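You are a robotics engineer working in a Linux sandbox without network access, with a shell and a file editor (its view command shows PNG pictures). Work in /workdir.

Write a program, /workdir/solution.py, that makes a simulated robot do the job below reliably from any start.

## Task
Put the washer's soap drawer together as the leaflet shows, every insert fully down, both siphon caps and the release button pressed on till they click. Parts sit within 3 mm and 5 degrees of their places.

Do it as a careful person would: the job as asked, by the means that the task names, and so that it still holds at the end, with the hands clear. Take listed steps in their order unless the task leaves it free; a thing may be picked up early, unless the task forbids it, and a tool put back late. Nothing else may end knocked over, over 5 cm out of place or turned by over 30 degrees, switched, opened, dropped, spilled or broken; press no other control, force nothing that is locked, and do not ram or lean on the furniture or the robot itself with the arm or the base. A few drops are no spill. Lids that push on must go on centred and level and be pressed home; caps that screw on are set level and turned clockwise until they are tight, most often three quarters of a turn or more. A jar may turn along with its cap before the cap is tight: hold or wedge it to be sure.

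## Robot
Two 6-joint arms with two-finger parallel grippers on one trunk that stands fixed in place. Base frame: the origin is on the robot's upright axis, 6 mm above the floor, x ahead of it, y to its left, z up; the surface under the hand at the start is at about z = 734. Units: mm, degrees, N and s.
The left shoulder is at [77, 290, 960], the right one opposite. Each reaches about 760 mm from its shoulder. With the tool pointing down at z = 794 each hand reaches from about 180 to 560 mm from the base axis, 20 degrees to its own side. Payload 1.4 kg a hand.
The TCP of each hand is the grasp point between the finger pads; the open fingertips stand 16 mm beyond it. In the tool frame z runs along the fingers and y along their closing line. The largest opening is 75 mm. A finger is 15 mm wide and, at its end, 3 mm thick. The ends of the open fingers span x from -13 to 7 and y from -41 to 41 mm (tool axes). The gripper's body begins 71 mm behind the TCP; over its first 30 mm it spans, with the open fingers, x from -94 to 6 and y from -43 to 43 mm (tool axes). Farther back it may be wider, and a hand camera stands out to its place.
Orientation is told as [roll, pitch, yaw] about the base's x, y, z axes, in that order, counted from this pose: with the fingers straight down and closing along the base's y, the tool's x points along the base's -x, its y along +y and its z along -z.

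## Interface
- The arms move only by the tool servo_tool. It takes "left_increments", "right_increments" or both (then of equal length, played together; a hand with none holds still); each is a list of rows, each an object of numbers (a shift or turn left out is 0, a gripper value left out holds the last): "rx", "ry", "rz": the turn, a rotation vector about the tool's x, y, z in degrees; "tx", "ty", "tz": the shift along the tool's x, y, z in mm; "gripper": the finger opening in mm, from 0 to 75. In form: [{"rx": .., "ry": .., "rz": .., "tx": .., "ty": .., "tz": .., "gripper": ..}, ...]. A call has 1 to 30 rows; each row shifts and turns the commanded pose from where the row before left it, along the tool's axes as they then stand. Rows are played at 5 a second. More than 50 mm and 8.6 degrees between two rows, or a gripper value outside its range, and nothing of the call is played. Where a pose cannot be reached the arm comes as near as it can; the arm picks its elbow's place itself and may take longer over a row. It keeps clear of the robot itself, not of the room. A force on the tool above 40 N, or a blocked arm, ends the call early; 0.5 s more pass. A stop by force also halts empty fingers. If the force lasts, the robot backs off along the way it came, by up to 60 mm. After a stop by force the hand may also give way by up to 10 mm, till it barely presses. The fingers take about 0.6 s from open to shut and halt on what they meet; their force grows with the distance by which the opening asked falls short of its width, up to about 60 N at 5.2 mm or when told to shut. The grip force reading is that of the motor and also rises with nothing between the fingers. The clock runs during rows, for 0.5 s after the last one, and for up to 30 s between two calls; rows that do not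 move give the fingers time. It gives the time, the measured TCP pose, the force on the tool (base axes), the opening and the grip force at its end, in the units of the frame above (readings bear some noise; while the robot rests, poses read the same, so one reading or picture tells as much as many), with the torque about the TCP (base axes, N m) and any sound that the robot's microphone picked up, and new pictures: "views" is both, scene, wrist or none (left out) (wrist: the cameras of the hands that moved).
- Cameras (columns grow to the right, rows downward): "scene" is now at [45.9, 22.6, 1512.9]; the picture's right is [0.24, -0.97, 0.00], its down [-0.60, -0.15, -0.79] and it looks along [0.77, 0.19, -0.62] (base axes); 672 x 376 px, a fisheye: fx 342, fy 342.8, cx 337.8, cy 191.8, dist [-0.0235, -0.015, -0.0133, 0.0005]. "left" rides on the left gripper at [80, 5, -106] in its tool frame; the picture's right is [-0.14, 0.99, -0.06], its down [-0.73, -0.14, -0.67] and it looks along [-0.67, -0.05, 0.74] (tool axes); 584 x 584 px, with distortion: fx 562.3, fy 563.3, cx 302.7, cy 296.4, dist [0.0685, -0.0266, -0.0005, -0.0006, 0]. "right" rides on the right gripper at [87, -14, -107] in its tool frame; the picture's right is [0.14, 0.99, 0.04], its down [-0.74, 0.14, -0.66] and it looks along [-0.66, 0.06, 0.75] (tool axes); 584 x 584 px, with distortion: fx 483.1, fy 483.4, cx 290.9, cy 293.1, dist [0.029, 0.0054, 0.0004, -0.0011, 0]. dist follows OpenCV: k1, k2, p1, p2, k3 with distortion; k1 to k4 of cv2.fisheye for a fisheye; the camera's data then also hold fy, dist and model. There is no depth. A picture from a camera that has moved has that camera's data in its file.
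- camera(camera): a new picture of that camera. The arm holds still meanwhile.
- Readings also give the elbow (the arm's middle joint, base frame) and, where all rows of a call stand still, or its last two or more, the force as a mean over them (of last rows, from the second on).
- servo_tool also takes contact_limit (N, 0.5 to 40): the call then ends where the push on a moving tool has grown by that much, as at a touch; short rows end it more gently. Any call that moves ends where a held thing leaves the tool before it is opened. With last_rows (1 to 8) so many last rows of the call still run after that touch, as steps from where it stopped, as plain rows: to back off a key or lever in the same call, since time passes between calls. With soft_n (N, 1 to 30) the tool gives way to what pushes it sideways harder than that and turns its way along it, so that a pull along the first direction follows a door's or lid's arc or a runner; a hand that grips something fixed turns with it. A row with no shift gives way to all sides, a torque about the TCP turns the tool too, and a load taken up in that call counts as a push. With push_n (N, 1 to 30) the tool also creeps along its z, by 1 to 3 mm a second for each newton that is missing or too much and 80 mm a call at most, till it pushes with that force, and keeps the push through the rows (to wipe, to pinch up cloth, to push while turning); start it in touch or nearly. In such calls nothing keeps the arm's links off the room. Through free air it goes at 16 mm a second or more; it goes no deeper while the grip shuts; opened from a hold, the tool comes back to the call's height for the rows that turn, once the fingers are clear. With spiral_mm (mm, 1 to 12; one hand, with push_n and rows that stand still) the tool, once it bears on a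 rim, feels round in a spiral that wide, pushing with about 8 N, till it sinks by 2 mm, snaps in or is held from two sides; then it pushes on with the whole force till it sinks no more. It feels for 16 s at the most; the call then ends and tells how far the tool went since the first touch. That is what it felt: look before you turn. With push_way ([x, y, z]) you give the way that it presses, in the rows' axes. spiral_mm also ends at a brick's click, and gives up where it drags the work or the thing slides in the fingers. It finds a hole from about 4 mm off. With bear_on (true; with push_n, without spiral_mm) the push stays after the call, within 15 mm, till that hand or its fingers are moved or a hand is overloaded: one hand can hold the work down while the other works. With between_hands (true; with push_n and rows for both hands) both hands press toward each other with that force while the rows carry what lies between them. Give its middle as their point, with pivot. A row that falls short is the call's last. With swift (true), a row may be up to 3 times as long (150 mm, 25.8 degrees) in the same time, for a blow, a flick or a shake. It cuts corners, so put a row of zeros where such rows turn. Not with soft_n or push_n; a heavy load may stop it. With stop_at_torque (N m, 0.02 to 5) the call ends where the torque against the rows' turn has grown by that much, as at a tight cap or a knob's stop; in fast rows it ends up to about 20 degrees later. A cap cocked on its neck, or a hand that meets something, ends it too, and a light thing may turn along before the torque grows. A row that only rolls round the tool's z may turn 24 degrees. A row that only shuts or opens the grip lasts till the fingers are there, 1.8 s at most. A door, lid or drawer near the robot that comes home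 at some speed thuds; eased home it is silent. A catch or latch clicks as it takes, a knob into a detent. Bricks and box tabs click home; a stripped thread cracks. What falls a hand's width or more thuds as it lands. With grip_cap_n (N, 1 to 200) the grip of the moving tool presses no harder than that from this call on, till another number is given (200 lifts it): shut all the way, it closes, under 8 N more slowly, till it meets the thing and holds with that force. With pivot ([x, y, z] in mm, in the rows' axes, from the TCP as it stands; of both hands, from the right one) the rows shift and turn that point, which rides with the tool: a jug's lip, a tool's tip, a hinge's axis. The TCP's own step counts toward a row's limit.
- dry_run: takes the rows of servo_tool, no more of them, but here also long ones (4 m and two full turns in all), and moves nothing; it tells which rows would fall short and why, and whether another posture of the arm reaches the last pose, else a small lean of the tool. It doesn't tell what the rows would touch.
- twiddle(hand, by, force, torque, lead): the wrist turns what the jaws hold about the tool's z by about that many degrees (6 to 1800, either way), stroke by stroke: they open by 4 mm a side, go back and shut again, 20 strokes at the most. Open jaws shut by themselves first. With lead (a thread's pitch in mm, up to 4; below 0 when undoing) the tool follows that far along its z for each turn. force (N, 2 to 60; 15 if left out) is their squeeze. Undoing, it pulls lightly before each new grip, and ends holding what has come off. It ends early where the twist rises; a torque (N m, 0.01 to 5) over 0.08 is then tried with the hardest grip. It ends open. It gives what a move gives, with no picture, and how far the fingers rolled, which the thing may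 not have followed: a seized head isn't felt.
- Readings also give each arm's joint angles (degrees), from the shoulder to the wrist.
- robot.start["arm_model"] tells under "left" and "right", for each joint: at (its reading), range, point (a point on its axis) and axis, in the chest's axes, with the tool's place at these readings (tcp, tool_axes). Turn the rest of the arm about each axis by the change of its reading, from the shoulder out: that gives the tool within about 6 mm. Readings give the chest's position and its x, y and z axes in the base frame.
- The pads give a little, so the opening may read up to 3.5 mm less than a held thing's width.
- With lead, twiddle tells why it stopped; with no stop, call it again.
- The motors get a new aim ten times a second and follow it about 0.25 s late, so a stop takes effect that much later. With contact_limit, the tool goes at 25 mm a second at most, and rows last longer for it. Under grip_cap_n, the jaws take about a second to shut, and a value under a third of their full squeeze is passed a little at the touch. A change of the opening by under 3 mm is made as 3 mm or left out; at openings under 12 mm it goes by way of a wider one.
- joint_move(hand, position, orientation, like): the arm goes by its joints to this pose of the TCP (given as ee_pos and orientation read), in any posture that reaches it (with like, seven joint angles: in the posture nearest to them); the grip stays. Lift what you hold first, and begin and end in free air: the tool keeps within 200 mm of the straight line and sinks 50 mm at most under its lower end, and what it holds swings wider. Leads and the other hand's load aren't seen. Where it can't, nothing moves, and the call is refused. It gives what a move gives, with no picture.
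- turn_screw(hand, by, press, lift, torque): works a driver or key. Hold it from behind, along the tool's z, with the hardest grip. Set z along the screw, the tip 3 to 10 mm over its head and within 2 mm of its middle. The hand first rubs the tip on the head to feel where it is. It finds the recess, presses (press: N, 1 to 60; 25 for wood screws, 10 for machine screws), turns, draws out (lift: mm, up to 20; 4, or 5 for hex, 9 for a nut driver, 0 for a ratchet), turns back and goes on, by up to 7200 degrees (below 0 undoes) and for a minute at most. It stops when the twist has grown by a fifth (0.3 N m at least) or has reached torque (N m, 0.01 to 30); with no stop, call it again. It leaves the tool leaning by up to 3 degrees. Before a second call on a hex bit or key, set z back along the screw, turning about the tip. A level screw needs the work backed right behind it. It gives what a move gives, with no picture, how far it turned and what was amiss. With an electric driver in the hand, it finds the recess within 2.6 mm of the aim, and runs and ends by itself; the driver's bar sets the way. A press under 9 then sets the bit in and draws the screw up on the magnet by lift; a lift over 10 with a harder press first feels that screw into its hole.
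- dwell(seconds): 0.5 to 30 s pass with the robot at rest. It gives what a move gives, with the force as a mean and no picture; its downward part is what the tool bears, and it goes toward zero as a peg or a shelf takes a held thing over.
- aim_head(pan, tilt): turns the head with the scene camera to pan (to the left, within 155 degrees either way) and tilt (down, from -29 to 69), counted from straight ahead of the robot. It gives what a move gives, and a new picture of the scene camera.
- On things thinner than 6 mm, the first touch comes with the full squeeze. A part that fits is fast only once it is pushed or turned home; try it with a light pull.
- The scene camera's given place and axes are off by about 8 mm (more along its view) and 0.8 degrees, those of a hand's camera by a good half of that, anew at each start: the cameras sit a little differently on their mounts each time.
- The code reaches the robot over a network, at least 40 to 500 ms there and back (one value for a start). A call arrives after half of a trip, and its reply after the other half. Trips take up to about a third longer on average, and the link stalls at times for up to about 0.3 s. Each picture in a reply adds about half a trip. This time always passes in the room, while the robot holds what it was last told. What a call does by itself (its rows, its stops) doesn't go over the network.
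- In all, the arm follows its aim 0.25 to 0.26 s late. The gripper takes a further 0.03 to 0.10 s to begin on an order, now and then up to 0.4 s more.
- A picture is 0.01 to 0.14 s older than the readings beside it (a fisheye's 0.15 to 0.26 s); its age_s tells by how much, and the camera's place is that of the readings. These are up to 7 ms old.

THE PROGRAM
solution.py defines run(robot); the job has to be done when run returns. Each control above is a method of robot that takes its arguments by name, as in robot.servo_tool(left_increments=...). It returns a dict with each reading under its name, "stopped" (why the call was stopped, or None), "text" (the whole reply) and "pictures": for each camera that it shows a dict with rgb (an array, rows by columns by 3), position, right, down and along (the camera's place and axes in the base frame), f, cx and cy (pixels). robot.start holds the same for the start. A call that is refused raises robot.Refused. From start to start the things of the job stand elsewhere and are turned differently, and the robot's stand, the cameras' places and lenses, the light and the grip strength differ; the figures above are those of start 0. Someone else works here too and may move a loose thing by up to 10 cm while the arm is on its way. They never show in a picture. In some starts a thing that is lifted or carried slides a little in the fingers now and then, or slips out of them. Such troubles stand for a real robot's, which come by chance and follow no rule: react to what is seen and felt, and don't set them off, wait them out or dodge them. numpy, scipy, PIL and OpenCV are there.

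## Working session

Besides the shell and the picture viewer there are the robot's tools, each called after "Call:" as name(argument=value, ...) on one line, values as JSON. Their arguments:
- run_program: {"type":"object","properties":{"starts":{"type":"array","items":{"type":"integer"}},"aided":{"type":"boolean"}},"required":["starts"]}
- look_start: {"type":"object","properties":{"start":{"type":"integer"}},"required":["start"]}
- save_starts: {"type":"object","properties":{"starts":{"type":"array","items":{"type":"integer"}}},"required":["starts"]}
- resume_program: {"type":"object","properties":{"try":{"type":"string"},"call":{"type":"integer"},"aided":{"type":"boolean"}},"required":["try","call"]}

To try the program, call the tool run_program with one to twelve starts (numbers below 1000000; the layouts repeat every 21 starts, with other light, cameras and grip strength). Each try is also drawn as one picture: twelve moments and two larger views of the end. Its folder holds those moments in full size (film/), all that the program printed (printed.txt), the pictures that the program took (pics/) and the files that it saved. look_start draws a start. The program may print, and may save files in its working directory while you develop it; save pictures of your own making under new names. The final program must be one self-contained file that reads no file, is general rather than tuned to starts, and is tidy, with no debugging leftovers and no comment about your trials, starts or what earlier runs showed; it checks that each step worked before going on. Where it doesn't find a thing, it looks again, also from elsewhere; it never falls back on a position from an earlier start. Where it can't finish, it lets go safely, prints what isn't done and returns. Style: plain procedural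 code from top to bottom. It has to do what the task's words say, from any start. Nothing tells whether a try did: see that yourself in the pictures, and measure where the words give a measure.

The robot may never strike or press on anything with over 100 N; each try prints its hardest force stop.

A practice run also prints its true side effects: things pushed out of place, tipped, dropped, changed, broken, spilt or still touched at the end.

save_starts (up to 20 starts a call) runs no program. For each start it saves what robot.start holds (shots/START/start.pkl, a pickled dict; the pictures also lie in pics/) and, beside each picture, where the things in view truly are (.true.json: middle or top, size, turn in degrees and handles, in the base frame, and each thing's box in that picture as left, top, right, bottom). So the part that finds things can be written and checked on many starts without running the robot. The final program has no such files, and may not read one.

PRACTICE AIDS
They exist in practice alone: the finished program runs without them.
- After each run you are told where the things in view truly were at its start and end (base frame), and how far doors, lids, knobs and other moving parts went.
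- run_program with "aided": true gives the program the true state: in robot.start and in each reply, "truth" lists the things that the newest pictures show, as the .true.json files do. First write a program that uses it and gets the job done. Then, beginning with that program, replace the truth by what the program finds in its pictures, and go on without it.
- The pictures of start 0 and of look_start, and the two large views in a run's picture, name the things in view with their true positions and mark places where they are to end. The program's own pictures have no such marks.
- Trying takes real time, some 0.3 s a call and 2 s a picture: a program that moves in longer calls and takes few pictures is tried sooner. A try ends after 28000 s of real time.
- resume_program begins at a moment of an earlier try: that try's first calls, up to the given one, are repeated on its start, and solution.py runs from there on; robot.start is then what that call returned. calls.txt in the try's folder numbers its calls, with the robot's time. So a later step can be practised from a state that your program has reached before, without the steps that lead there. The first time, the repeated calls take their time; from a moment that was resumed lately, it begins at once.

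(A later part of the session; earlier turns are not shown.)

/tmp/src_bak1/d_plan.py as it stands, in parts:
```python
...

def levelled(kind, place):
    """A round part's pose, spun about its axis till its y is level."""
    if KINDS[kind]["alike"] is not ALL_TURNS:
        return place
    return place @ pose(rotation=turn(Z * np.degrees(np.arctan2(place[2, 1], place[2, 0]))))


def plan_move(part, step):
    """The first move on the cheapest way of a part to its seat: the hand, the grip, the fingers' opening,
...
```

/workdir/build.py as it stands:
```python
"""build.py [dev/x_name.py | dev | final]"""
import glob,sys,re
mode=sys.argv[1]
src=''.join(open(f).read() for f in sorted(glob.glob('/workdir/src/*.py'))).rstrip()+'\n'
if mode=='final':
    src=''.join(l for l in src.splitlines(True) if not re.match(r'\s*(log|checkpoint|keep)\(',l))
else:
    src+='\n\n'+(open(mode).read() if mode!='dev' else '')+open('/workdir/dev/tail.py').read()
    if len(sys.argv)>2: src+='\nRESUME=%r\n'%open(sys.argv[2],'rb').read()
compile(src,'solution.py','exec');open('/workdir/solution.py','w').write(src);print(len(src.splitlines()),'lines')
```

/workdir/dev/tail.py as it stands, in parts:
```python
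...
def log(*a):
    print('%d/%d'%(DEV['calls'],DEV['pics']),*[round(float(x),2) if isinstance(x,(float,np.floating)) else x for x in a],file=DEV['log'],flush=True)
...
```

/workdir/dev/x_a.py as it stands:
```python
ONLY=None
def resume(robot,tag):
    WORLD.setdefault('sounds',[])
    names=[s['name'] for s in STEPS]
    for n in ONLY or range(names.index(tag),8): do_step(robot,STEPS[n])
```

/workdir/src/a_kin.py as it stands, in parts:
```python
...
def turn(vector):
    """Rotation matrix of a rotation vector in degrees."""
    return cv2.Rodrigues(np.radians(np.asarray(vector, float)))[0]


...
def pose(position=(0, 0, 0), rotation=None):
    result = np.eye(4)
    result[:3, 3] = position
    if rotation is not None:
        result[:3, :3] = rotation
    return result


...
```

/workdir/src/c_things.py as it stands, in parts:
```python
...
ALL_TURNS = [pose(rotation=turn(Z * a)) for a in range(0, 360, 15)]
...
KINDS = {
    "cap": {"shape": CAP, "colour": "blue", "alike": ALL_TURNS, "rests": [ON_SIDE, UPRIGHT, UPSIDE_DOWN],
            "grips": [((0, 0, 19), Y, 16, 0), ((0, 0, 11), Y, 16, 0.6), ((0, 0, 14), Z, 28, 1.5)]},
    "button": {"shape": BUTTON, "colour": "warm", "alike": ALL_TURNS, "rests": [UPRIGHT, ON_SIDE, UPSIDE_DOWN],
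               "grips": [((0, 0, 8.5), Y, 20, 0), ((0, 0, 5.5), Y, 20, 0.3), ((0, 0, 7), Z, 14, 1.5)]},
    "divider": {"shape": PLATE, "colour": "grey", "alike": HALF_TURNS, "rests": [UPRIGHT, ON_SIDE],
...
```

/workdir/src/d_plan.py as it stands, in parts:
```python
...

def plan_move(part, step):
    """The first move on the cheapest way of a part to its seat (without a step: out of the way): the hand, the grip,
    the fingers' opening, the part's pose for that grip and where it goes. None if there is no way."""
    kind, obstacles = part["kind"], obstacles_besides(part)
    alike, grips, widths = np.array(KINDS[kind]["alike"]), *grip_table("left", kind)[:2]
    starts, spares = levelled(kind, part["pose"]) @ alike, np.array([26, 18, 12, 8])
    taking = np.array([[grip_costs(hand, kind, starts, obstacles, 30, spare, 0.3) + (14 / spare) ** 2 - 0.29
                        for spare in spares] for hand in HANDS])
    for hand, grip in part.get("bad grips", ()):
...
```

```bash
cd /workdir && python - <<'E'
p='src/d_plan.py';s=open(p).read()
s=s.replace('''def plan_move(''','''def levelled(kind, place):
    """A round part's pose, spun about its axis till its y is level."""
    if KINDS[kind]["alike"] is not ALL_TURNS:
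        return place
    return place @ pose(rotation=turn(Z * np.degrees(np.arctan2(place[2, 1], place[2, 0]))))


def plan_move(''')
open(p,'w').write(s)
E
timeout 500 python dev/p1.py 0 3 7 8 17 | cut -c1-190
```

```text
== 0
   cap l c11.4 w16 o34  +0> +0 e115 | r c6.3 w16 o42 -50>+35 e68 | l c0.6 w16 o42  -5> -5 e58 16.8s
   cap r c11.0 w16 o42 -10>-10 e124 | l c7.2 w16 o42 -45>+35 e91 | r c1.4 w16 o42  +0> +0 e52 16.7s
   divider l c1.0 w3 o29 -20>-20 e62 0.1s
   grille r c0.6 w12 o38 -10>-10 e58 0.1s
   gate l c0.2 w3 o29  -5> -5 e67 0.1s
   strainer r c0.2 w4 o30  +0> +0 e72 0.1s
   button r c0.8 w20 o46  +0> +0 e89 0.9s
   panel l c6.3 w14 o40  -5> -5 e91 | l c0.2 w14 o40  -0> +0 e72 1.4s
== 3
   cap r c10.6 w16 o42 -25>-25 e120 | l c5.9 w16 o42 -45>+40 e84 | l c0.6 w16 o42  -0> +0 e56 15.8s
   cap r c9.0 w16 o42 -45>+35 e63 | r c1.6 w16 o42 -20>-20 e75 8.1s
   divider l c0.7 w3 o29 -15>-15 e59 0.1s
   grille r c0.9 w12 o38 -15>-15 e56 0.0s
   gate l c0.2 w3 o29  -5> -5 e72 0.0s
   strainer r c0.2 w4 o30  +0> +0 e65 0.0s
   button r c0.9 w20 o46  +0> +0 e86 0.7s
   panel l c6.4 w14 o40  -5> -5 e101 | l c0.2 w14 o40  -0> +0 e73 1.2s
== 7
   cap r c10.4 w16 o34 -46>+35 e84 | r c1.1 w16 o42 -10>-10 e49 6.5s
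   cap r c6.9 w16 o34 -49>+35 e84 | r c1.3 w16 o42  -0> +0 e78 6.9s
   divider r c4.4 w3 o29 -45>-45 e113 0.0s
   grille r c0.6 w12 o38 -10>-10 e70 0.0s
   gate r c4.4 w3 o15 -30>-30 e107 0.1s
   strainer r c0.2 w4 o30  +0> +0 e80 0.0s
   button r c0.8 w20 o46  +0> +0 e90 0.6s
   panel l c7.2 w14 o40  +0> +0 e117 | r c1.2 w14 o40 -20>-20 e60 1.2s
== 8
   cap r c20.1 w16 o28 -39>-35 e117 | l c7.1 w16 o42 -45>+35 e73 | r c1.4 w16 o42 -20>-20 e65 8.2s
   divider r c2.1 w3 o29 -30>-30 e90 0.0s
   grille r c2.4 w12 o38 -30>-30 e69 0.0s
   gate l c5.3 w3 o29 -45>-45 e46 0.0s
   strainer r c0.2 w4 o30  +0> +0 e71 0.0s
   button r c0.8 w20 o46  +0> +0 e82 0.5s
   panel l c7.9 w14 o40 -25>-25 e75 | r c1.5 w14 o40 -20>-20 e55 0.9s
== 17
   cap l c13.8 w16 o34  +0> +0 e131 | r c7.7 w16 o42 -45>+35 e73 | r c1.9 w16 o42 -20>-20 e48 8.8s
   cap l c10.9 w16 o42 -15>-15 e59 | l c7.0 w16 o42 -45>+35 e78 | r c1.3 w16 o42  +0> +0 e56 9.5s
   divider r c2.5 w3 o29 -30>-30 e80 0.1s
   grille r c1.6 w12 o38 -20>-20 e51 0.0s
   gate l c2.1 w3 o29 -25>-25 e50 0.0s
   strainer r c0.3 w4 o30  -5> -5 e69 0.0s
   button r c0.8 w20 o46  +0> +0 e72 0.5s
   panel l c0.9 w14 o40 -15>-15 e58 0.0s
```

```bash
cd /workdir && cat > dev/sum.sh <<'E'
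#!/bin/bash
# sum.sh [runprefix] : brief summary of a batch
p=${1:-$(ls -d /workdir/runs/* | tail -1 | xargs basename | cut -d_ -f1)}
for d in /workdir/runs/${p}_*; do echo "== $(basename $d) plans $(grep -c PLAN $d/log.txt) lineups $(( $(grep -c 'lined up' $d/log.txt)/2 )) feels $(grep -c ' feel ' $d/log.txt) results $(grep -c RESULT $d/log.txt)"; grep -E "${2:-TROUBLE|!! }" $d/log.txt | grep -v "None \['heard: snap'\]" | cut -c1-170; done
E
chmod +x dev/sum.sh; python build.py dev/x_a.py
```

```text
1845 lines
```

Call:
run_program(starts=[0,1,3,7], aided=true)

```text
start 0: the program ran to its end; ended at 284 s after 134 calls; force stops 0; side effects: none; picture: runs/015_start0/film.png
truly, at the start (base frame, mm): grey divider middle [515.0, 223.0, 776.0], turned -86.0 degrees; green liquid gate middle [420.0, 195.0, 776.0], turned -105.0 degrees; yellow strainer middle [394.0, -291.0, 776.0], turned 13.0 degrees; blue grille middle [547.0, -324.0, 757.0], turned 18.0 degrees; front panel middle [520.0, 337.0, 778.0], turned 139.0 degrees; blue siphon cap middle [489.0, 191.0, 753.0], turned 123.0 degrees; blue siphon cap middle [555.0, -238.0, 753.0], turned -161.0 degrees; orange release button middle [466.0, -212.0, 752.0], turned -131.0 degrees; soap drawer middle [450.0, -14.0, 769.0], turned -86.0 degrees; drawer work board middle [489.0, 0.0, 746.0], turned -86.0 degrees
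truly, at the end (base frame, mm): grey divider middle [515.0, 223.0, 776.0], turned -86.0 degrees; green liquid gate middle [420.0, 195.0, 776.0], turned -105.0 degrees; yellow strainer middle [394.0, -291.0, 776.0], turned 13.0 degrees; blue grille middle [547.0, -324.0, 757.0], turned 18.0 degrees; front panel middle [520.0, 337.0, 778.0], turned 139.0 degrees; blue siphon cap middle [312.0, 7.0, 741.0], turned 88.0 degrees; blue siphon cap middle [553.0, -235.0, 753.0], turned 127.0 degrees; orange release button middle [466.0, -212.0, 752.0], turned -131.0 degrees; soap drawer middle [450.0, -14.0, 769.0], turned -86.0 degrees; drawer work board middle [489.0, 0.0, 746.0], turned -86.0 degrees; soap drawer leaflet middle [753.0, -112.0, 866.0], turned -81.0 degrees
Stopped because there is no free way for the right hand. Not done: first siphon cap, second siphon cap, divider, grille, liquid gate, strainer, release button, front panel.
The right hand is not clear: there is no free way for the right hand.
calls 134 pics 36 sim 284 real 323 wait 212

start 1: the program ran to its end; ended at 749 s after 420 calls; force stops 0; side effects: none; picture: runs/015_start1/film.png
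truly, at the start (base frame, mm): grey divider middle [454.0, 224.0, 775.0], turned 97.0 degrees; green liquid gate middle [558.0, 236.0, 775.0], turned 97.0 degrees; yellow strainer middle [426.0, -277.0, 769.0], turned 109.0 degrees; blue grille middle [627.0, -194.0, 755.0], turned 32.0 degrees; front panel middle [444.0, 279.0, 777.0], turned -46.0 degrees; blue siphon cap middle [658.0, 280.0, 740.0], turned -6.0 degrees; blue siphon cap middle [558.0, -153.0, 752.0], turned 157.0 degrees
truly, at the end (base frame, mm): grey divider middle [309.0, -156.0, 733.0], turned 34.0 degrees; green liquid gate middle [521.0, 254.0, 775.0], turned 99.0 degrees; yellow strainer middle [404.0, -272.0, 768.0], turned 116.0 degrees; blue grille middle [605.0, -174.0, 755.0], turned 35.0 degrees; front panel middle [377.0, 321.0, 754.0], turned 163.0 degrees
Stopped because the fingers missed the divider. Not done: divider, grille, liquid gate, strainer, release button, front panel.
calls 420 pics 61 sim 749 real 878 wait 758

start 3: the program ran to its end; ended at 1499 s after 761 calls; force stops 0; side effects: none; picture: runs/015_start3/film.png
truly, at the start (base frame, mm): grey divider middle [416.0, 261.0, 779.0], turned 77.0 degrees; green liquid gate middle [516.0, 222.0, 779.0], turned 92.0 degrees; yellow strainer middle [468.0, -283.0, 779.0], turned -69.0 degrees; blue grille middle [554.0, -236.0, 759.0], turned -178.0 degrees; front panel middle [540.0, 337.0, 781.0], turned 43.0 degrees; blue siphon cap middle [554.0, -9.0, 756.0], turned 21.0 degrees; blue siphon cap middle [620.0, -171.0, 756.0], turned -135.0 degrees; orange release button middle [398.0, -234.0, 755.0], turned 169.0 degrees; soap drawer middle [454.0, 10.0, 772.0],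 turned -87.0 degrees; drawer work board middle [493.0, 24.0, 749.0], turned -87.0 degrees
truly, at the end (base frame, mm): grey divider middle [297.0, 79.0, 785.0], turned -2.0 degrees; green liquid gate middle [324.0, 137.0, 788.0], turned -2.0 degrees; yellow strainer middle [468.0, -283.0, 779.0], turned -69.0 degrees; blue grille middle [240.0, 81.0, 794.0], turned 178.0 degrees; front panel middle [540.0, 337.0, 781.0], turned 43.0 degrees; blue siphon cap middle [357.0, 77.0, 780.0], turned -162.0 degrees; soap drawer middle [289.0, 109.0, 773.0], turned 178.0 degrees
Stopped because the gate is not to be found. Not done: liquid gate, strainer, release button, front panel.
calls 761 pics 202 sim 1499 real 1848 wait 1565

start 7: the program ran to its end; ended at 788 s after 409 calls; force stops 1, the hardest at 40 N; side effects: none; picture: runs/015_start7/film.png
truly, at the start (base frame, mm): grey divider middle [575.0, 63.0, 785.0], turned 100.0 degrees; green liquid gate middle [466.0, 88.0, 785.0], turned 88.0 degrees; yellow strainer middle [444.0, -522.0, 773.0], turned 137.0 degrees; blue grille middle [546.0, -421.0, 766.0], turned 177.0 degrees; front panel middle [447.0, 183.0, 787.0], turned 21.0 degrees; blue siphon cap middle [632.0, -245.0, 762.0], turned -94.0 degrees; blue siphon cap middle [522.0, -324.0, 762.0], turned 169.0 degrees; orange release button middle [436.0, -451.0, 761.0], turned -101.0 degrees; soap drawer middle [482.0, -144.0, 778.0], turned -92.0 degrees; drawer work board middle [523.0, -135.0, 755.0], turned -92.0 degrees
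truly, at the end (base frame, mm): grey divider middle [322.0, 167.0, 744.0], turned 151.0 degrees; green liquid gate middle [467.0, 88.0, 785.0], turned 88.0 degrees; yellow strainer middle [444.0, -522.0, 773.0], turned 137.0 degrees; blue grille middle [546.0, -421.0, 766.0], turned 177.0 degrees; front panel middle [447.0, 183.0, 787.0], turned 21.0 degrees; orange release button middle [436.0, -451.0, 761.0], turned -101.0 degrees; soap drawer middle [483.0, -145.0, 778.0], turned -92.0 degrees
Stopped because the fingers missed the divider. Not done: divider, grille, liquid gate, strainer, release button, front panel.
calls 409 pics 72 sim 788 real 997 wait 866
```

```bash
cd /workdir; dev/sum.sh "" "TROUBLE|!! |RESULT"
```

```text
== 015_start0 plans 3 lineups 0 feels 0 results 0
59/17 TROUBLE the cap is not where it should be
89/26 TROUBLE the cap is not where it should be
132/36 TROUBLE there is no free way for the right hand
132/36 TROUBLE there is no free way for the right hand
132/36 TROUBLE there is no free way for the right hand
132/36 TROUBLE there is no free way for the right hand
132/36 TROUBLE there is no free way for the right hand
132/36 TROUBLE there is no free way for the right hand
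== 015_start1 plans 13 lineups 2 feels 7 results 2
101/23 RESULT first siphon cap 0.73 [ 0.   0.1  0.6  0.  -0.5  0. ] ['snap']
203/36 RESULT second siphon cap 0.64 [ 0.3 -0.   0.9  0.9 -0.9  0. ] ['snap']
219/38 !! None ['heard: thud']
221/39 TROUBLE the left hand's camera does not find the drawer
247/43 TROUBLE the left hand's camera does not find the drawer
278/47 TROUBLE the left hand's camera does not find the drawer
304/51 TROUBLE the left hand's camera does not find the drawer
331/55 TROUBLE the left hand's camera does not find the drawer
368/57 TROUBLE the fingers missed the divider
394/59 TROUBLE the fingers missed the divider
418/61 TROUBLE the fingers missed the divider
== 015_start3 plans 14 lineups 10 feels 65 results 5
34/15 TROUBLE the cap is not where it should be
55/24 TROUBLE the cap is not where it should be
68/29 TROUBLE the cap is not where it should be
89/38 TROUBLE the cap is not where it should be
199/53 RESULT first siphon cap 0.63 [ 0.1  0.1  0.9 -0.  -0.6  0. ] ['snap']
265/63 RESULT second siphon cap 0.58 [ 0.4  0.   0.7  0.3 -0.5  0. ] ['snap']
359/77 TROUBLE the divider does not go in
408/85 RESULT divider 0.53 [-0.2  0.1  0.4 -0.3  0.2  0.8] []
505/101 RESULT grille 0.69 [ 0.3 -0.4 -1.4 -0.   0.3 -0.5] []
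549/109 RESULT liquid gate 0.46 [-0.1 -1.1  1.4 -2.1 -0.2 -2.2] []
549/109 TROUBLE the liquid gate is not fully down
569/114 TROUBLE the left hand's camera does not find the drawer
584/117 TROUBLE the gate is not where it should be
613/131 TROUBLE the gate is not to be found
648/148 TROUBLE the gate is not to be found
689/168 TROUBLE the gate is not to be found
724/185 TROUBLE the gate is not to be found
759/202 TROUBLE the gate is not to be found
== 015_start7 plans 13 lineups 5 feels 14 results 2
109/25 RESULT first siphon cap 0.56 [-0.  -0.1  0.9  0.4  0.3  0. ] ['snap']
175/35 RESULT second siphon cap 0.52 [ 0.3 -0.2  1.1  0.3  0.3 -0. ] ['snap']
180/37 TROUBLE the divider is not where it should be
194/42 TROUBLE the divider is not where it should be
208/47 TROUBLE the divider is not where it should be
314/64 TROUBLE the divider does not go in
337/66 !! stopped in row 11 (left hand): the force on the tool passed its limit at 40 N (the readings are from after the stop); the commanded pose is now the measured one
337/66 TROUBLE the left arm was stopped: stopped in row 11 (left hand): the force on the tool passed its limit at 40 N (the readings are from after the stop); the command
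357/68 TROUBLE the fingers missed the divider
382/70 TROUBLE the fingers missed the divider
407/72 TROUBLE the fingers missed the divider
```

```bash
cd /workdir && ls && wc -l src/*.py dev/*.py && ls runs && cat src/a_kin.py src/b_vision.py
```

```text
build.py
dev
pics
runs
shots
solution.py
src
start0
survey.py
   111 src/a_kin.py
   266 src/b_vision.py
    84 src/c_things.py
   217 src/d_plan.py
   238 src/e_arm.py
   243 src/f_look.py
   294 src/g_find.py
    94 src/h_handle.py
   170 src/i_insert.py
    73 src/z_run.py
    25 dev/bundle.py
    16 dev/f1.py
     9 dev/joints.py
    23 dev/k0.py
    17 dev/k1.py
    27 dev/k2.py
    12 dev/k3.py
    14 dev/k4.py
    14 dev/k5.py
    26 dev/lib.py
    32 dev/load.py
    27 dev/m1.py
    11 dev/m2.py
    22 dev/m3.py
    34 dev/m4.py
    32 dev/m5.py
    34 dev/p1.py
    11 dev/show.py
    48 dev/tail.py
    20 dev/v.py
     5 dev/x_a.py
    61 dev/x_fric.py
    64 dev/x_grip.py
    57 dev/x_photo.py
    13 dev/x_survey.py
  2444 total
002_start1
004_start0
005_start0
006_start0
007_start0
008_start21
009_start21
010_start1
010_start4
011_start105
011_start107
011_start108
011_start110
011_start111
011_start113
011_start115
011_start116
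011_start120
011_start122
011_start124
011_start125
012_start0
013_start0
014_start0
015_start0
015_start1
015_start3
015_start7
import re

import cv2
import numpy as np
from scipy import ndimage
from scipy.spatial.transform import Rotation

# ---------------------------------------------------------------------------
# Poses (4 x 4 matrices; mm and degrees) and the arms' kinematics
# ---------------------------------------------------------------------------
X, Y, Z = np.eye(3)
HANDS = ("left", "right")
SIDE = {"left": 1.0, "right": -1.0}
DOWN = np.diag([-1.0, 1.0, -1.0])
JOINT_LOW = np.array([-140.0, -88.0, 2.0, -88.0, -88.0, -118.0])
JOINT_HIGH = np.array([140.0, 118.0, 175.0, 88.0, 88.0, 118.0])
WRIST_IN_TOOL = np.array([-44.0, 0.0, -166.3])
inv = np.linalg.inv
norm = np.linalg.norm


def unit(v):
    v = np.asarray(v, float)
    return v / np.maximum(norm(v, axis=-1, keepdims=True), 1e-12)


def turn(vector):
    """Rotation matrix of a rotation vector in degrees."""
    return cv2.Rodrigues(np.radians(np.asarray(vector, float)))[0]


def turn_vector(rotation):
    return Rotation.from_matrix(rotation[:3, :3]).as_rotvec(degrees=True)


def angle_between(a, b):
    return float(np.degrees(np.arccos(np.clip(unit(a) @ unit(b), -1, 1))))


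def turn_onto(a, b):
    """The smallest rotation that takes direction a to direction b."""
    axis = np.cross(a, b)
    if norm(axis) < 1e-9:
        axis = np.cross(a, X if abs(unit(a)[0]) < 0.9 else Y)
    return turn(unit(axis) * angle_between(a, b))


def pose(position=(0, 0, 0), rotation=None):
    result = np.eye(4)
    result[:3, 3] = position
    if rotation is not None:
        result[:3, :3] = rotation
    return result


def apply(transform, points):
    return np.asarray(points, float) @ transform[:3, :3].T + transform[:3, 3]


def shifted(transform, vector):
    return pose(vector) @ transform


def forward(hand, q):
    """Tool pose for six joint angles, each counted about the base's own axes."""
    heading = turn(Z * q[0])
    upper = heading @ turn(Y * q[1])
    fore = heading @ turn(Y * (q[1] + q[2] - 90))
    wrist = heading @ turn(Y * (q[1] + q[2] + q[3] - 180))
    rotation = wrist @ turn(X * q[4]) @ turn(Z * q[5]) @ DOWN
    position = (np.array([60, 300 * SIDE[hand], 960]) + heading @ (20, 0, 0) + upper @ (0, 0, 264)
                + fore @ (245, 0, 60) + wrist @ (0, 0, -74) - rotation @ WRIST_IN_TOOL)
    return pose(position, rotation)


def inverse(hand, tools):
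    """Joint angles for one tool pose or a stack of them; NaN beyond the arm's length."""
    rotation = tools[..., :3, :3]
    w = tools[..., :3, 3] + rotation @ WRIST_IN_TOOL - (60, 300 * SIDE[hand], 960)
    heading = np.arctan2(w[..., 1], w[..., 0])
    c, s = np.cos(heading)[..., None], np.sin(heading)[..., None]
    m = rotation @ DOWN
    ahead, left, up = c * m[..., 0, :] + s * m[..., 1, :], c * m[..., 1, :] - s * m[..., 0, :], m[..., 2, :]
    pitch = np.arctan2(ahead[..., 2], up[..., 2])
    sway = -np.arcsin(np.clip(left[..., 2], -1, 1))
    roll = np.arctan2(left[..., 0], left[..., 1])
    out = np.hypot(w[..., 0], w[..., 1]) - 20 + 74 * np.sin(pitch)
    high = w[..., 2] + 74 * np.cos(pitch)
    fore = np.hypot(245, 60)
    cosine = (out ** 2 + high ** 2 - 264 ** 2 - fore ** 2) / (2 * 264 * fore)
    bend = np.arccos(np.where(np.abs(cosine) <= 1, cosine, np.nan))
    shoulder = np.arctan2(out, high) - np.arctan2(fore * np.sin(bend), 264 + fore * np.cos(bend))
    elbow = bend + np.arctan2(60, 245)
    return np.degrees(np.stack([heading, shoulder, elbow, pitch + np.pi - shoulder - elbow, sway, roll], -1))


def read_pose(reply, hand):
    rotation = Rotation.from_euler("xyz", reply[hand + "_orientation"], degrees=True).as_matrix()
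    return pose(reply[hand + "_ee_pos"], rotation @ DOWN)


def jacobian(hand, q):
    """Shift (mm) and turn (degrees) of the tool for one degree of each joint."""
    here = forward(hand, q)
    columns = []
    for step in np.eye(6) * 0.01:
        there = forward(hand, q + step)
        columns.append(np.r_[there[:3, 3] - here[:3, 3], turn_vector(there @ inv(here))] / 0.01)
    return np.array(columns).T


# ---------------------------------------------------------------------------
# Seeing: fitting the edges of a known shape to pictures
# ---------------------------------------------------------------------------
FAR = 9999.0


def inside(shape, points):
    """Which points, given in the shape's own frame, lie in its material."""
    p = points[..., None, :]
    boxes, rounds = shape["boxes"], shape["rounds"]
    in_box = ((p > boxes[:, ::2]) & (p < boxes[:, 1::2])).all(-1).any(-1)
    in_round = ((norm(p[..., :2] - rounds[:, :2], axis=-1) < rounds[:, 2])
                & (p[..., 2] > rounds[:, 3]) & (p[..., 2] < rounds[:, 4])).any(-1)
    return in_box | in_round


def make_shape(boxes=(), rounds=(), rings=(), spacing=2.0, bevel=0.0):
    """A shape of boxes (x0, x1, y0, y1, z0, z1) and upright cylinders (x, y, radius, z0, z1),
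    with points and directions along its edges. Rings (radius, z) are the mouths of bores.
    Rounded edges are seen further in by the bevel."""
    shape = {"boxes": np.array(boxes, float).reshape(-1, 6), "rounds": np.array(rounds, float).reshape(-1, 5)}
    points, tangents = [], []
    for box in shape["boxes"].reshape(-1, 3, 2):
        for along in range(3):
            a, b = (along + 1) % 3, (along + 2) % 3
            length = box[along, 1] - box[along, 0]
            count = max(2, int(length / spacing))
            for u in box[a]:
                for v in box[b]:
                    line = np.zeros((count, 3))
                    line[:, along] = box[along, 0] + (np.arange(count) + 1) * length / (count + 1)
                    line[:, a], line[:, b] = u, v
                    filled = sum(inside(shape, line + 0.05 * (i * np.eye(3)[a] + j * np.eye(3)[b])).astype(int)
                                 for i in (-1, 1) for j in (-1, 1))
                    points += list(line[filled % 2 == 1])
                    tangents += [np.eye(3)[along]] * int((filled % 2 == 1).sum())
    circles = [(x, y, r, z) for x, y, r, *ends in rounds for z in ends] + [(0, 0, r, z) for r, z in rings]
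    for x, y, r, z in circles:
        for a in np.linspace(0, 2 * np.pi, max(12, int(2 * np.pi * r / spacing)), endpoint=False):
            points.append((x + r * np.cos(a), y + r * np.sin(a), z))
            tangents.append((-np.sin(a), np.cos(a), 0))
    low, high = np.min(points, 0), np.max(points, 0)
    cloud = np.random.default_rng(0).uniform(low, high, (400, 3))
    ways = np.array(list(np.ndindex(3, 3, 3))) - 1.0
    inward = unit(inside(shape, np.array(points)[:, None] + 0.1 * ways) @ ways)
    return dict(shape, points=np.array(points), tangents=np.array(tangents), insets=bevel * inward,
                middle=(low + high) / 2, size=high - low, filling=cloud[inside(shape, cloud)][:60])


def blocked(shape, eye, points, grow=-0.08):
    """Which sight lines from the eye to the points pass through the shape (all in its own frame)."""
    rays = points - eye
    rays = np.where(np.abs(rays) < 1e-9, 1e-9, rays)[:, None]
    boxes, rounds = shape["boxes"], shape["rounds"]
    a, b = (boxes[:, ::2] - grow - eye) / rays, (boxes[:, 1::2] + grow - eye) / rays
    enter, leave = np.minimum(a, b).max(-1), np.maximum(a, b).min(-1)
    hit = (np.maximum(enter, 0) < np.minimum(leave, 1)).any(-1)
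    if len(rounds):
        offset = eye[:2] - rounds[:, :2]
        square = (rays[..., :2] ** 2).sum(-1)
        middle = -(rays[..., :2] * offset).sum(-1) / square
        half = np.sqrt(np.maximum(middle ** 2 - ((offset ** 2).sum(-1) - (rounds[:, 2] + grow) ** 2) / square, 0))
        a, b = (rounds[:, 3] - grow - eye[2]) / rays[..., 2], (rounds[:, 4] + grow - eye[2]) / rays[..., 2]
        enter = np.maximum(middle - half, np.minimum(a, b))
        leave = np.minimum(middle + half, np.maximum(a, b))
        hit |= (np.maximum(enter, 0) < np.minimum(leave, 1)).any(-1)
    return hit


def outline(shape, eye):
    """The edge points of a shape, and their directions, that an eye in the shape's frame sees."""
    points, tangents = [shape["points"]], [shape["tangents"]]
    for x, y, r, z0, z1 in shape["rounds"]:
        towards = np.arctan2(eye[1] - y, eye[0] - x)
        spread = np.arccos(min(1, r / max(np.hypot(eye[0] - x, eye[1] - y), 1e-6)))
        heights = np.linspace(z0, z1, int((z1 - z0) / 1.5) + 2)[1:-1]
        for a in (towards - spread, towards + spread):
            points.append(np.outer(heights, Z) + (x + r * np.cos(a), y + r * np.sin(a), 0))
            tangents.append(np.tile(Z, (len(heights), 1)))
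    points, tangents = np.vstack(points), np.vstack(tangents)
    seen = ~blocked(shape, eye, points)
    points[:len(shape["insets"])] += shape["insets"]
    return points[seen], tangents[seen]


def make_view(picture):
    """A picture with its lens, its pose, its contrast gradients and how far each pixel can see."""
    axes = np.array([picture["right"], picture["down"], picture["along"]], float).T
    smooth = cv2.GaussianBlur(picture["rgb"].astype(np.float32), (0, 0), 0.9)
    level = cv2.GaussianBlur(smooth.mean(-1), (0, 0), 6)[..., None] + 15
    return {"pose": pose(picture["position"], Rotation.from_matrix(axes).as_matrix()),
            "focal": np.array([picture["f"], picture.get("fy", picture["f"])]),
            "centre": np.array([picture["cx"], picture["cy"]]),
            "dist": np.array(picture.get("dist", np.zeros(5)), float),
            "fisheye": picture.get("model") == "fisheye",
            "rgb": (smooth + 0.5).astype(np.uint8),
            "gx": cv2.Sobel(smooth, -1, 1, 0, scale=1 / 8) / level,
            "gy": cv2.Sobel(smooth, -1, 0, 1, scale=1 / 8) / level,
            "range": np.pad(np.full(np.subtract(level.shape[:2], 6), FAR, np.float32), 3)}


def project(view, points):
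    local = (np.asarray(points, float) - view["pose"][:3, 3]) @ view["pose"][:3, :3]
    flat = local[..., :2] / np.maximum(local[..., 2:], 1.0)
    r2 = (flat ** 2).sum(-1, keepdims=True) + 1e-12
    k = view["dist"]
    if view["fisheye"]:
        t = np.arctan(np.sqrt(r2))
        flat = flat * t * (1 + t ** 2 * (k[0] + t ** 2 * (k[1] + t ** 2 * (k[2] + t ** 2 * k[3])))) / np.sqrt(r2)
    else:
        r2 = np.minimum(r2, 1.2)
        skew = 2 * np.clip(flat, -1, 1) @ k[[3, 2]]
        flat = flat * (1 + r2 * (k[0] + r2 * (k[1] + r2 * k[4])) + skew[..., None]) + r2 * k[[3, 2]]
    return flat * view["focal"] + view["centre"]


def sight_lines(view, pixels):
    flat = (np.array(pixels, float).reshape(-1, 1, 2) - view["centre"]) / view["focal"]
    undistort = cv2.fisheye.undistortPoints if view["fisheye"] else cv2.undistortPoints
    flat = undistort(flat, np.eye(3), view["dist"]).reshape(-1, 2)
    return unit(np.c_[flat, np.ones(len(flat))] @ view["pose"][:3, :3].T)


def at_height(view, pixels, height):
    lines, eye = sight_lines(view, pixels), view["pose"][:3, 3]
    return eye + lines * (height - eye[2]) / np.minimum(lines[:, 2:], -1e-3)


def pick_pixels(image, pixels):
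    """Nearest-pixel values; beyond the picture those of its border."""
    columns = np.clip(pixels[..., 0] + 0.5, 0, image.shape[1] - 1).astype(int)
    rows = np.clip(pixels[..., 1] + 0.5, 0, image.shape[0] - 1).astype(int)
    return image[rows, columns]


def in_sight(view, points, screens=()):
    """Which points show in the picture, clear of the arms and of the screens (shape, pose)."""
    seen = pick_pixels(view["range"], project(view, points)) > norm(points - view["pose"][:3, 3], axis=-1)
    for shape, place in screens:
        back = inv(place)
        seen &= ~blocked(shape, apply(back, view["pose"][:3, 3]), apply(back, points), 0.3)
    return seen


def edge_normals(view, points, tangents):
    """Pixels of edge points, the edges' normals there, and which edges are not seen end on."""
    pixels = project(view, points)
    along = project(view, points + 0.5 * tangents) - pixels
    broad = np.abs((unit(points - view["pose"][:3, 3]) * tangents).sum(-1)) < 0.97
    return pixels, unit(along)[:, ::-1] * (1, -1), broad


def clearness(across, along):
    """How clearly the gradients across and along a line show it as an edge, from 0 to 1."""
    clear = np.maximum(across - 0.8 * along - 0.002, 0)
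    return clear / (clear + 0.012)


def edge_strength(gx, gy, nx, ny):
    return clearness(np.sqrt(((gx * nx + gy * ny) ** 2).mean(-1)), np.sqrt(((gx * ny - gy * nx) ** 2).mean(-1)))


def match_edges(view, shape, place, reach, screens=()):
    """For each visible edge point, the best picture edge within reach (pixels) across it."""
    own, tangents = outline(shape, apply(inv(place), view["pose"][:3, 3]))
    points = apply(place, own)
    pixels, normals, broad = edge_normals(view, points, tangents @ place[:3, :3].T)
    keep = broad & in_sight(view, points, screens)
    own, pixels, normals = own[keep], pixels[keep], normals[keep]
    if not len(own):
        return own, pixels, normals, np.zeros(0), np.zeros(0)
    steps = np.arange(-np.ceil(2 * reach) - 2, np.ceil(2 * reach) + 3)
    grid = (pixels[:, None] + steps[:, None] * normals[:, None]).astype(np.float32)
    aside = (1.5 * normals[:, None, ::-1] * (1, -1)).astype(np.float32)
    gx, gy = (sum(cv2.remap(view[g], grid + s * aside, None, cv2.INTER_LINEAR) for s in (-1, 0, 1)) / 3
              for g in ("gx", "gy"))
    profile = edge_strength(gx, gy, normals[:, None, :1], normals[:, None, 1:])
    before, here, after = profile[:, :-2], profile[:, 1:-1], profile[:, 2:]
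    merit = here * ((here >= before) & (here > after)) * np.exp(-0.5 * (steps[1:-1] / reach) ** 2)
    best = np.arange(len(own)), merit.argmax(1)
    bend = np.minimum(before[best] - 2 * here[best] + after[best], -1e-6)
    offset = steps[1:-1][best[1]] + np.clip(0.5 * (before[best] - after[best]) / bend, -0.5, 0.5)
    return own, pixels + offset[:, None] * normals, normals, here[best] * (merit[best] > 0.02), offset


def nudged(place, step, pivot):
    """A pose shifted by step[:3] and turned by step[3:] about the pivot."""
    rotation = turn(step[3:])
    return pose(pivot + step[:3] - rotation @ pivot, rotation) @ place


def difference(place, other, pivot):
    """The step that nudges the other pose onto this one."""
    change = place @ inv(other)
    return np.r_[apply(change, pivot) - pivot, turn_vector(change)]


def trust(spreads, axes=np.eye(3)):
    """Information matrix for spreads of shift and turn along the given axes."""
    both = np.kron(np.eye(2), axes)
    return both @ np.diag(1.0 / np.square(np.asarray(spreads, float))) @ both.T


def fit_edges(views, shape, place, belief, reaches=(5, 3, 2, 1.5, 1.5), screens=(), expected=None, pivot=None):
    """Move a shape till its edges lie on those of the pictures, held to the expected pose by the belief.
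    Gives the pose, the share of its visible edges that the pictures confirm, their number,
    and the information that they give about the pose."""
    expected = place if expected is None else expected
    pivot = apply(expected, shape["points"].mean(0)) if pivot is None else pivot
    information = np.zeros((6, 6))
    for reach in reaches:
        matches = [match_edges(view, shape, place, reach, screens) for view in views]
        for _ in range(3):
            information, pull = np.zeros((6, 6)), -belief @ difference(place, expected, pivot)
            for view, (own, found, normals, strength, _) in zip(views, matches):
                points = apply(place, own)
                pixels = project(view, points)
                slope = np.stack([((project(view, points + 0.1 * e) - pixels) * normals).sum(1) * 10
                                  for e in np.eye(3)], 1)
                slope = np.c_[slope, np.radians(np.cross(points - pivot, slope))]
                miss = ((found - pixels) * normals).sum(1)
                weight = 0.5 * strength / (1 + (miss / (0.7 * reach)) ** 2) ** 2
                information += slope.T @ (slope * weight[:, None])
                pull += slope.T @ (weight * miss)
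            place = nudged(place, np.linalg.solve(information + belief, pull), pivot)
    checks = [match_edges(view, shape, place, 1.5, screens)[3:] for view in views]
    agreement = np.concatenate([strength * np.exp(-0.5 * (offset / 1.2) ** 2) for strength, offset in checks])
    return {"pose": place, "score": agreement.sum() / (len(agreement) + 5), "count": len(agreement),
            "information": information, "pivot": pivot}


def edge_maps(view, blur):
    """Edge strength for eight directions, smeared over about so many pixels, above the local average."""
    if view.get("blur") != blur:
        gx, gy, free = view["gx"], view["gy"], view["range"] == FAR
        xx, xy, yy = (cv2.transform(product, np.full((1, 3), 1 / 3)) for product in (gx * gx, gx * gy, gy * gy))
        across = [np.sqrt(np.abs(c * c * xx + 2 * c * s * xy + s * s * yy))
                  for c, s in (turn(Z * 22.5 * i)[:2, 0].tolist() for i in range(8))]
        spot, maps = cv2.getStructuringElement(cv2.MORPH_ELLIPSE, (2 * (blur // 2) + 1,) * 2), []
        for i in range(8):
            wide = cv2.GaussianBlur(cv2.dilate(clearness(across[i], across[i - 4]) * free, spot), (0, 0), 0.5 * blur)
            maps.append((120 * (wide - 0.5 * cv2.blur(wide, (41, 41))) * free).astype(np.int8))
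        view.update(blur=blur, maps=np.stack(maps, -1))
    return view["maps"]


def score_shifts(view, shape, place, shifts, blur, most=150):
    """How well a shape's edges agree with a picture for each of many shifts of its pose."""
    own, tangents = outline(shape, apply(inv(place), view["pose"][:3, 3]))
    some = np.linspace(0, len(own) - 1, min(most, len(own))).astype(int)
    points = apply(place, own[some])
    _, normals, broad = edge_normals(view, points, tangents[some] @ place[:3, :3].T)
    bins = np.round(np.arctan2(normals[broad, 1], normals[broad, 0]) * 8 / np.pi).astype(int) % 8
    maps = edge_maps(view, blur)
    pixels = project(view, points[broad] + shifts[:, None])
    pixels = np.clip(pixels + 0.5, 0, (maps.shape[1] - 1, maps.shape[0] - 1)).astype(int)
    return maps[pixels[..., 1], pixels[..., 0], bins].sum(1) / (120 * max(len(bins), 1))


def shift_grid(radius, step, first=X, second=Y):
    line = np.arange(-int(radius / step), int(radius / step) + 1) * step
    a, b = (g.ravel() for g in np.meshgrid(line, line))
    near = np.hypot(a, b) <= radius + 1e-6
    return np.outer(a[near], first) + np.outer(b[near], second)
```

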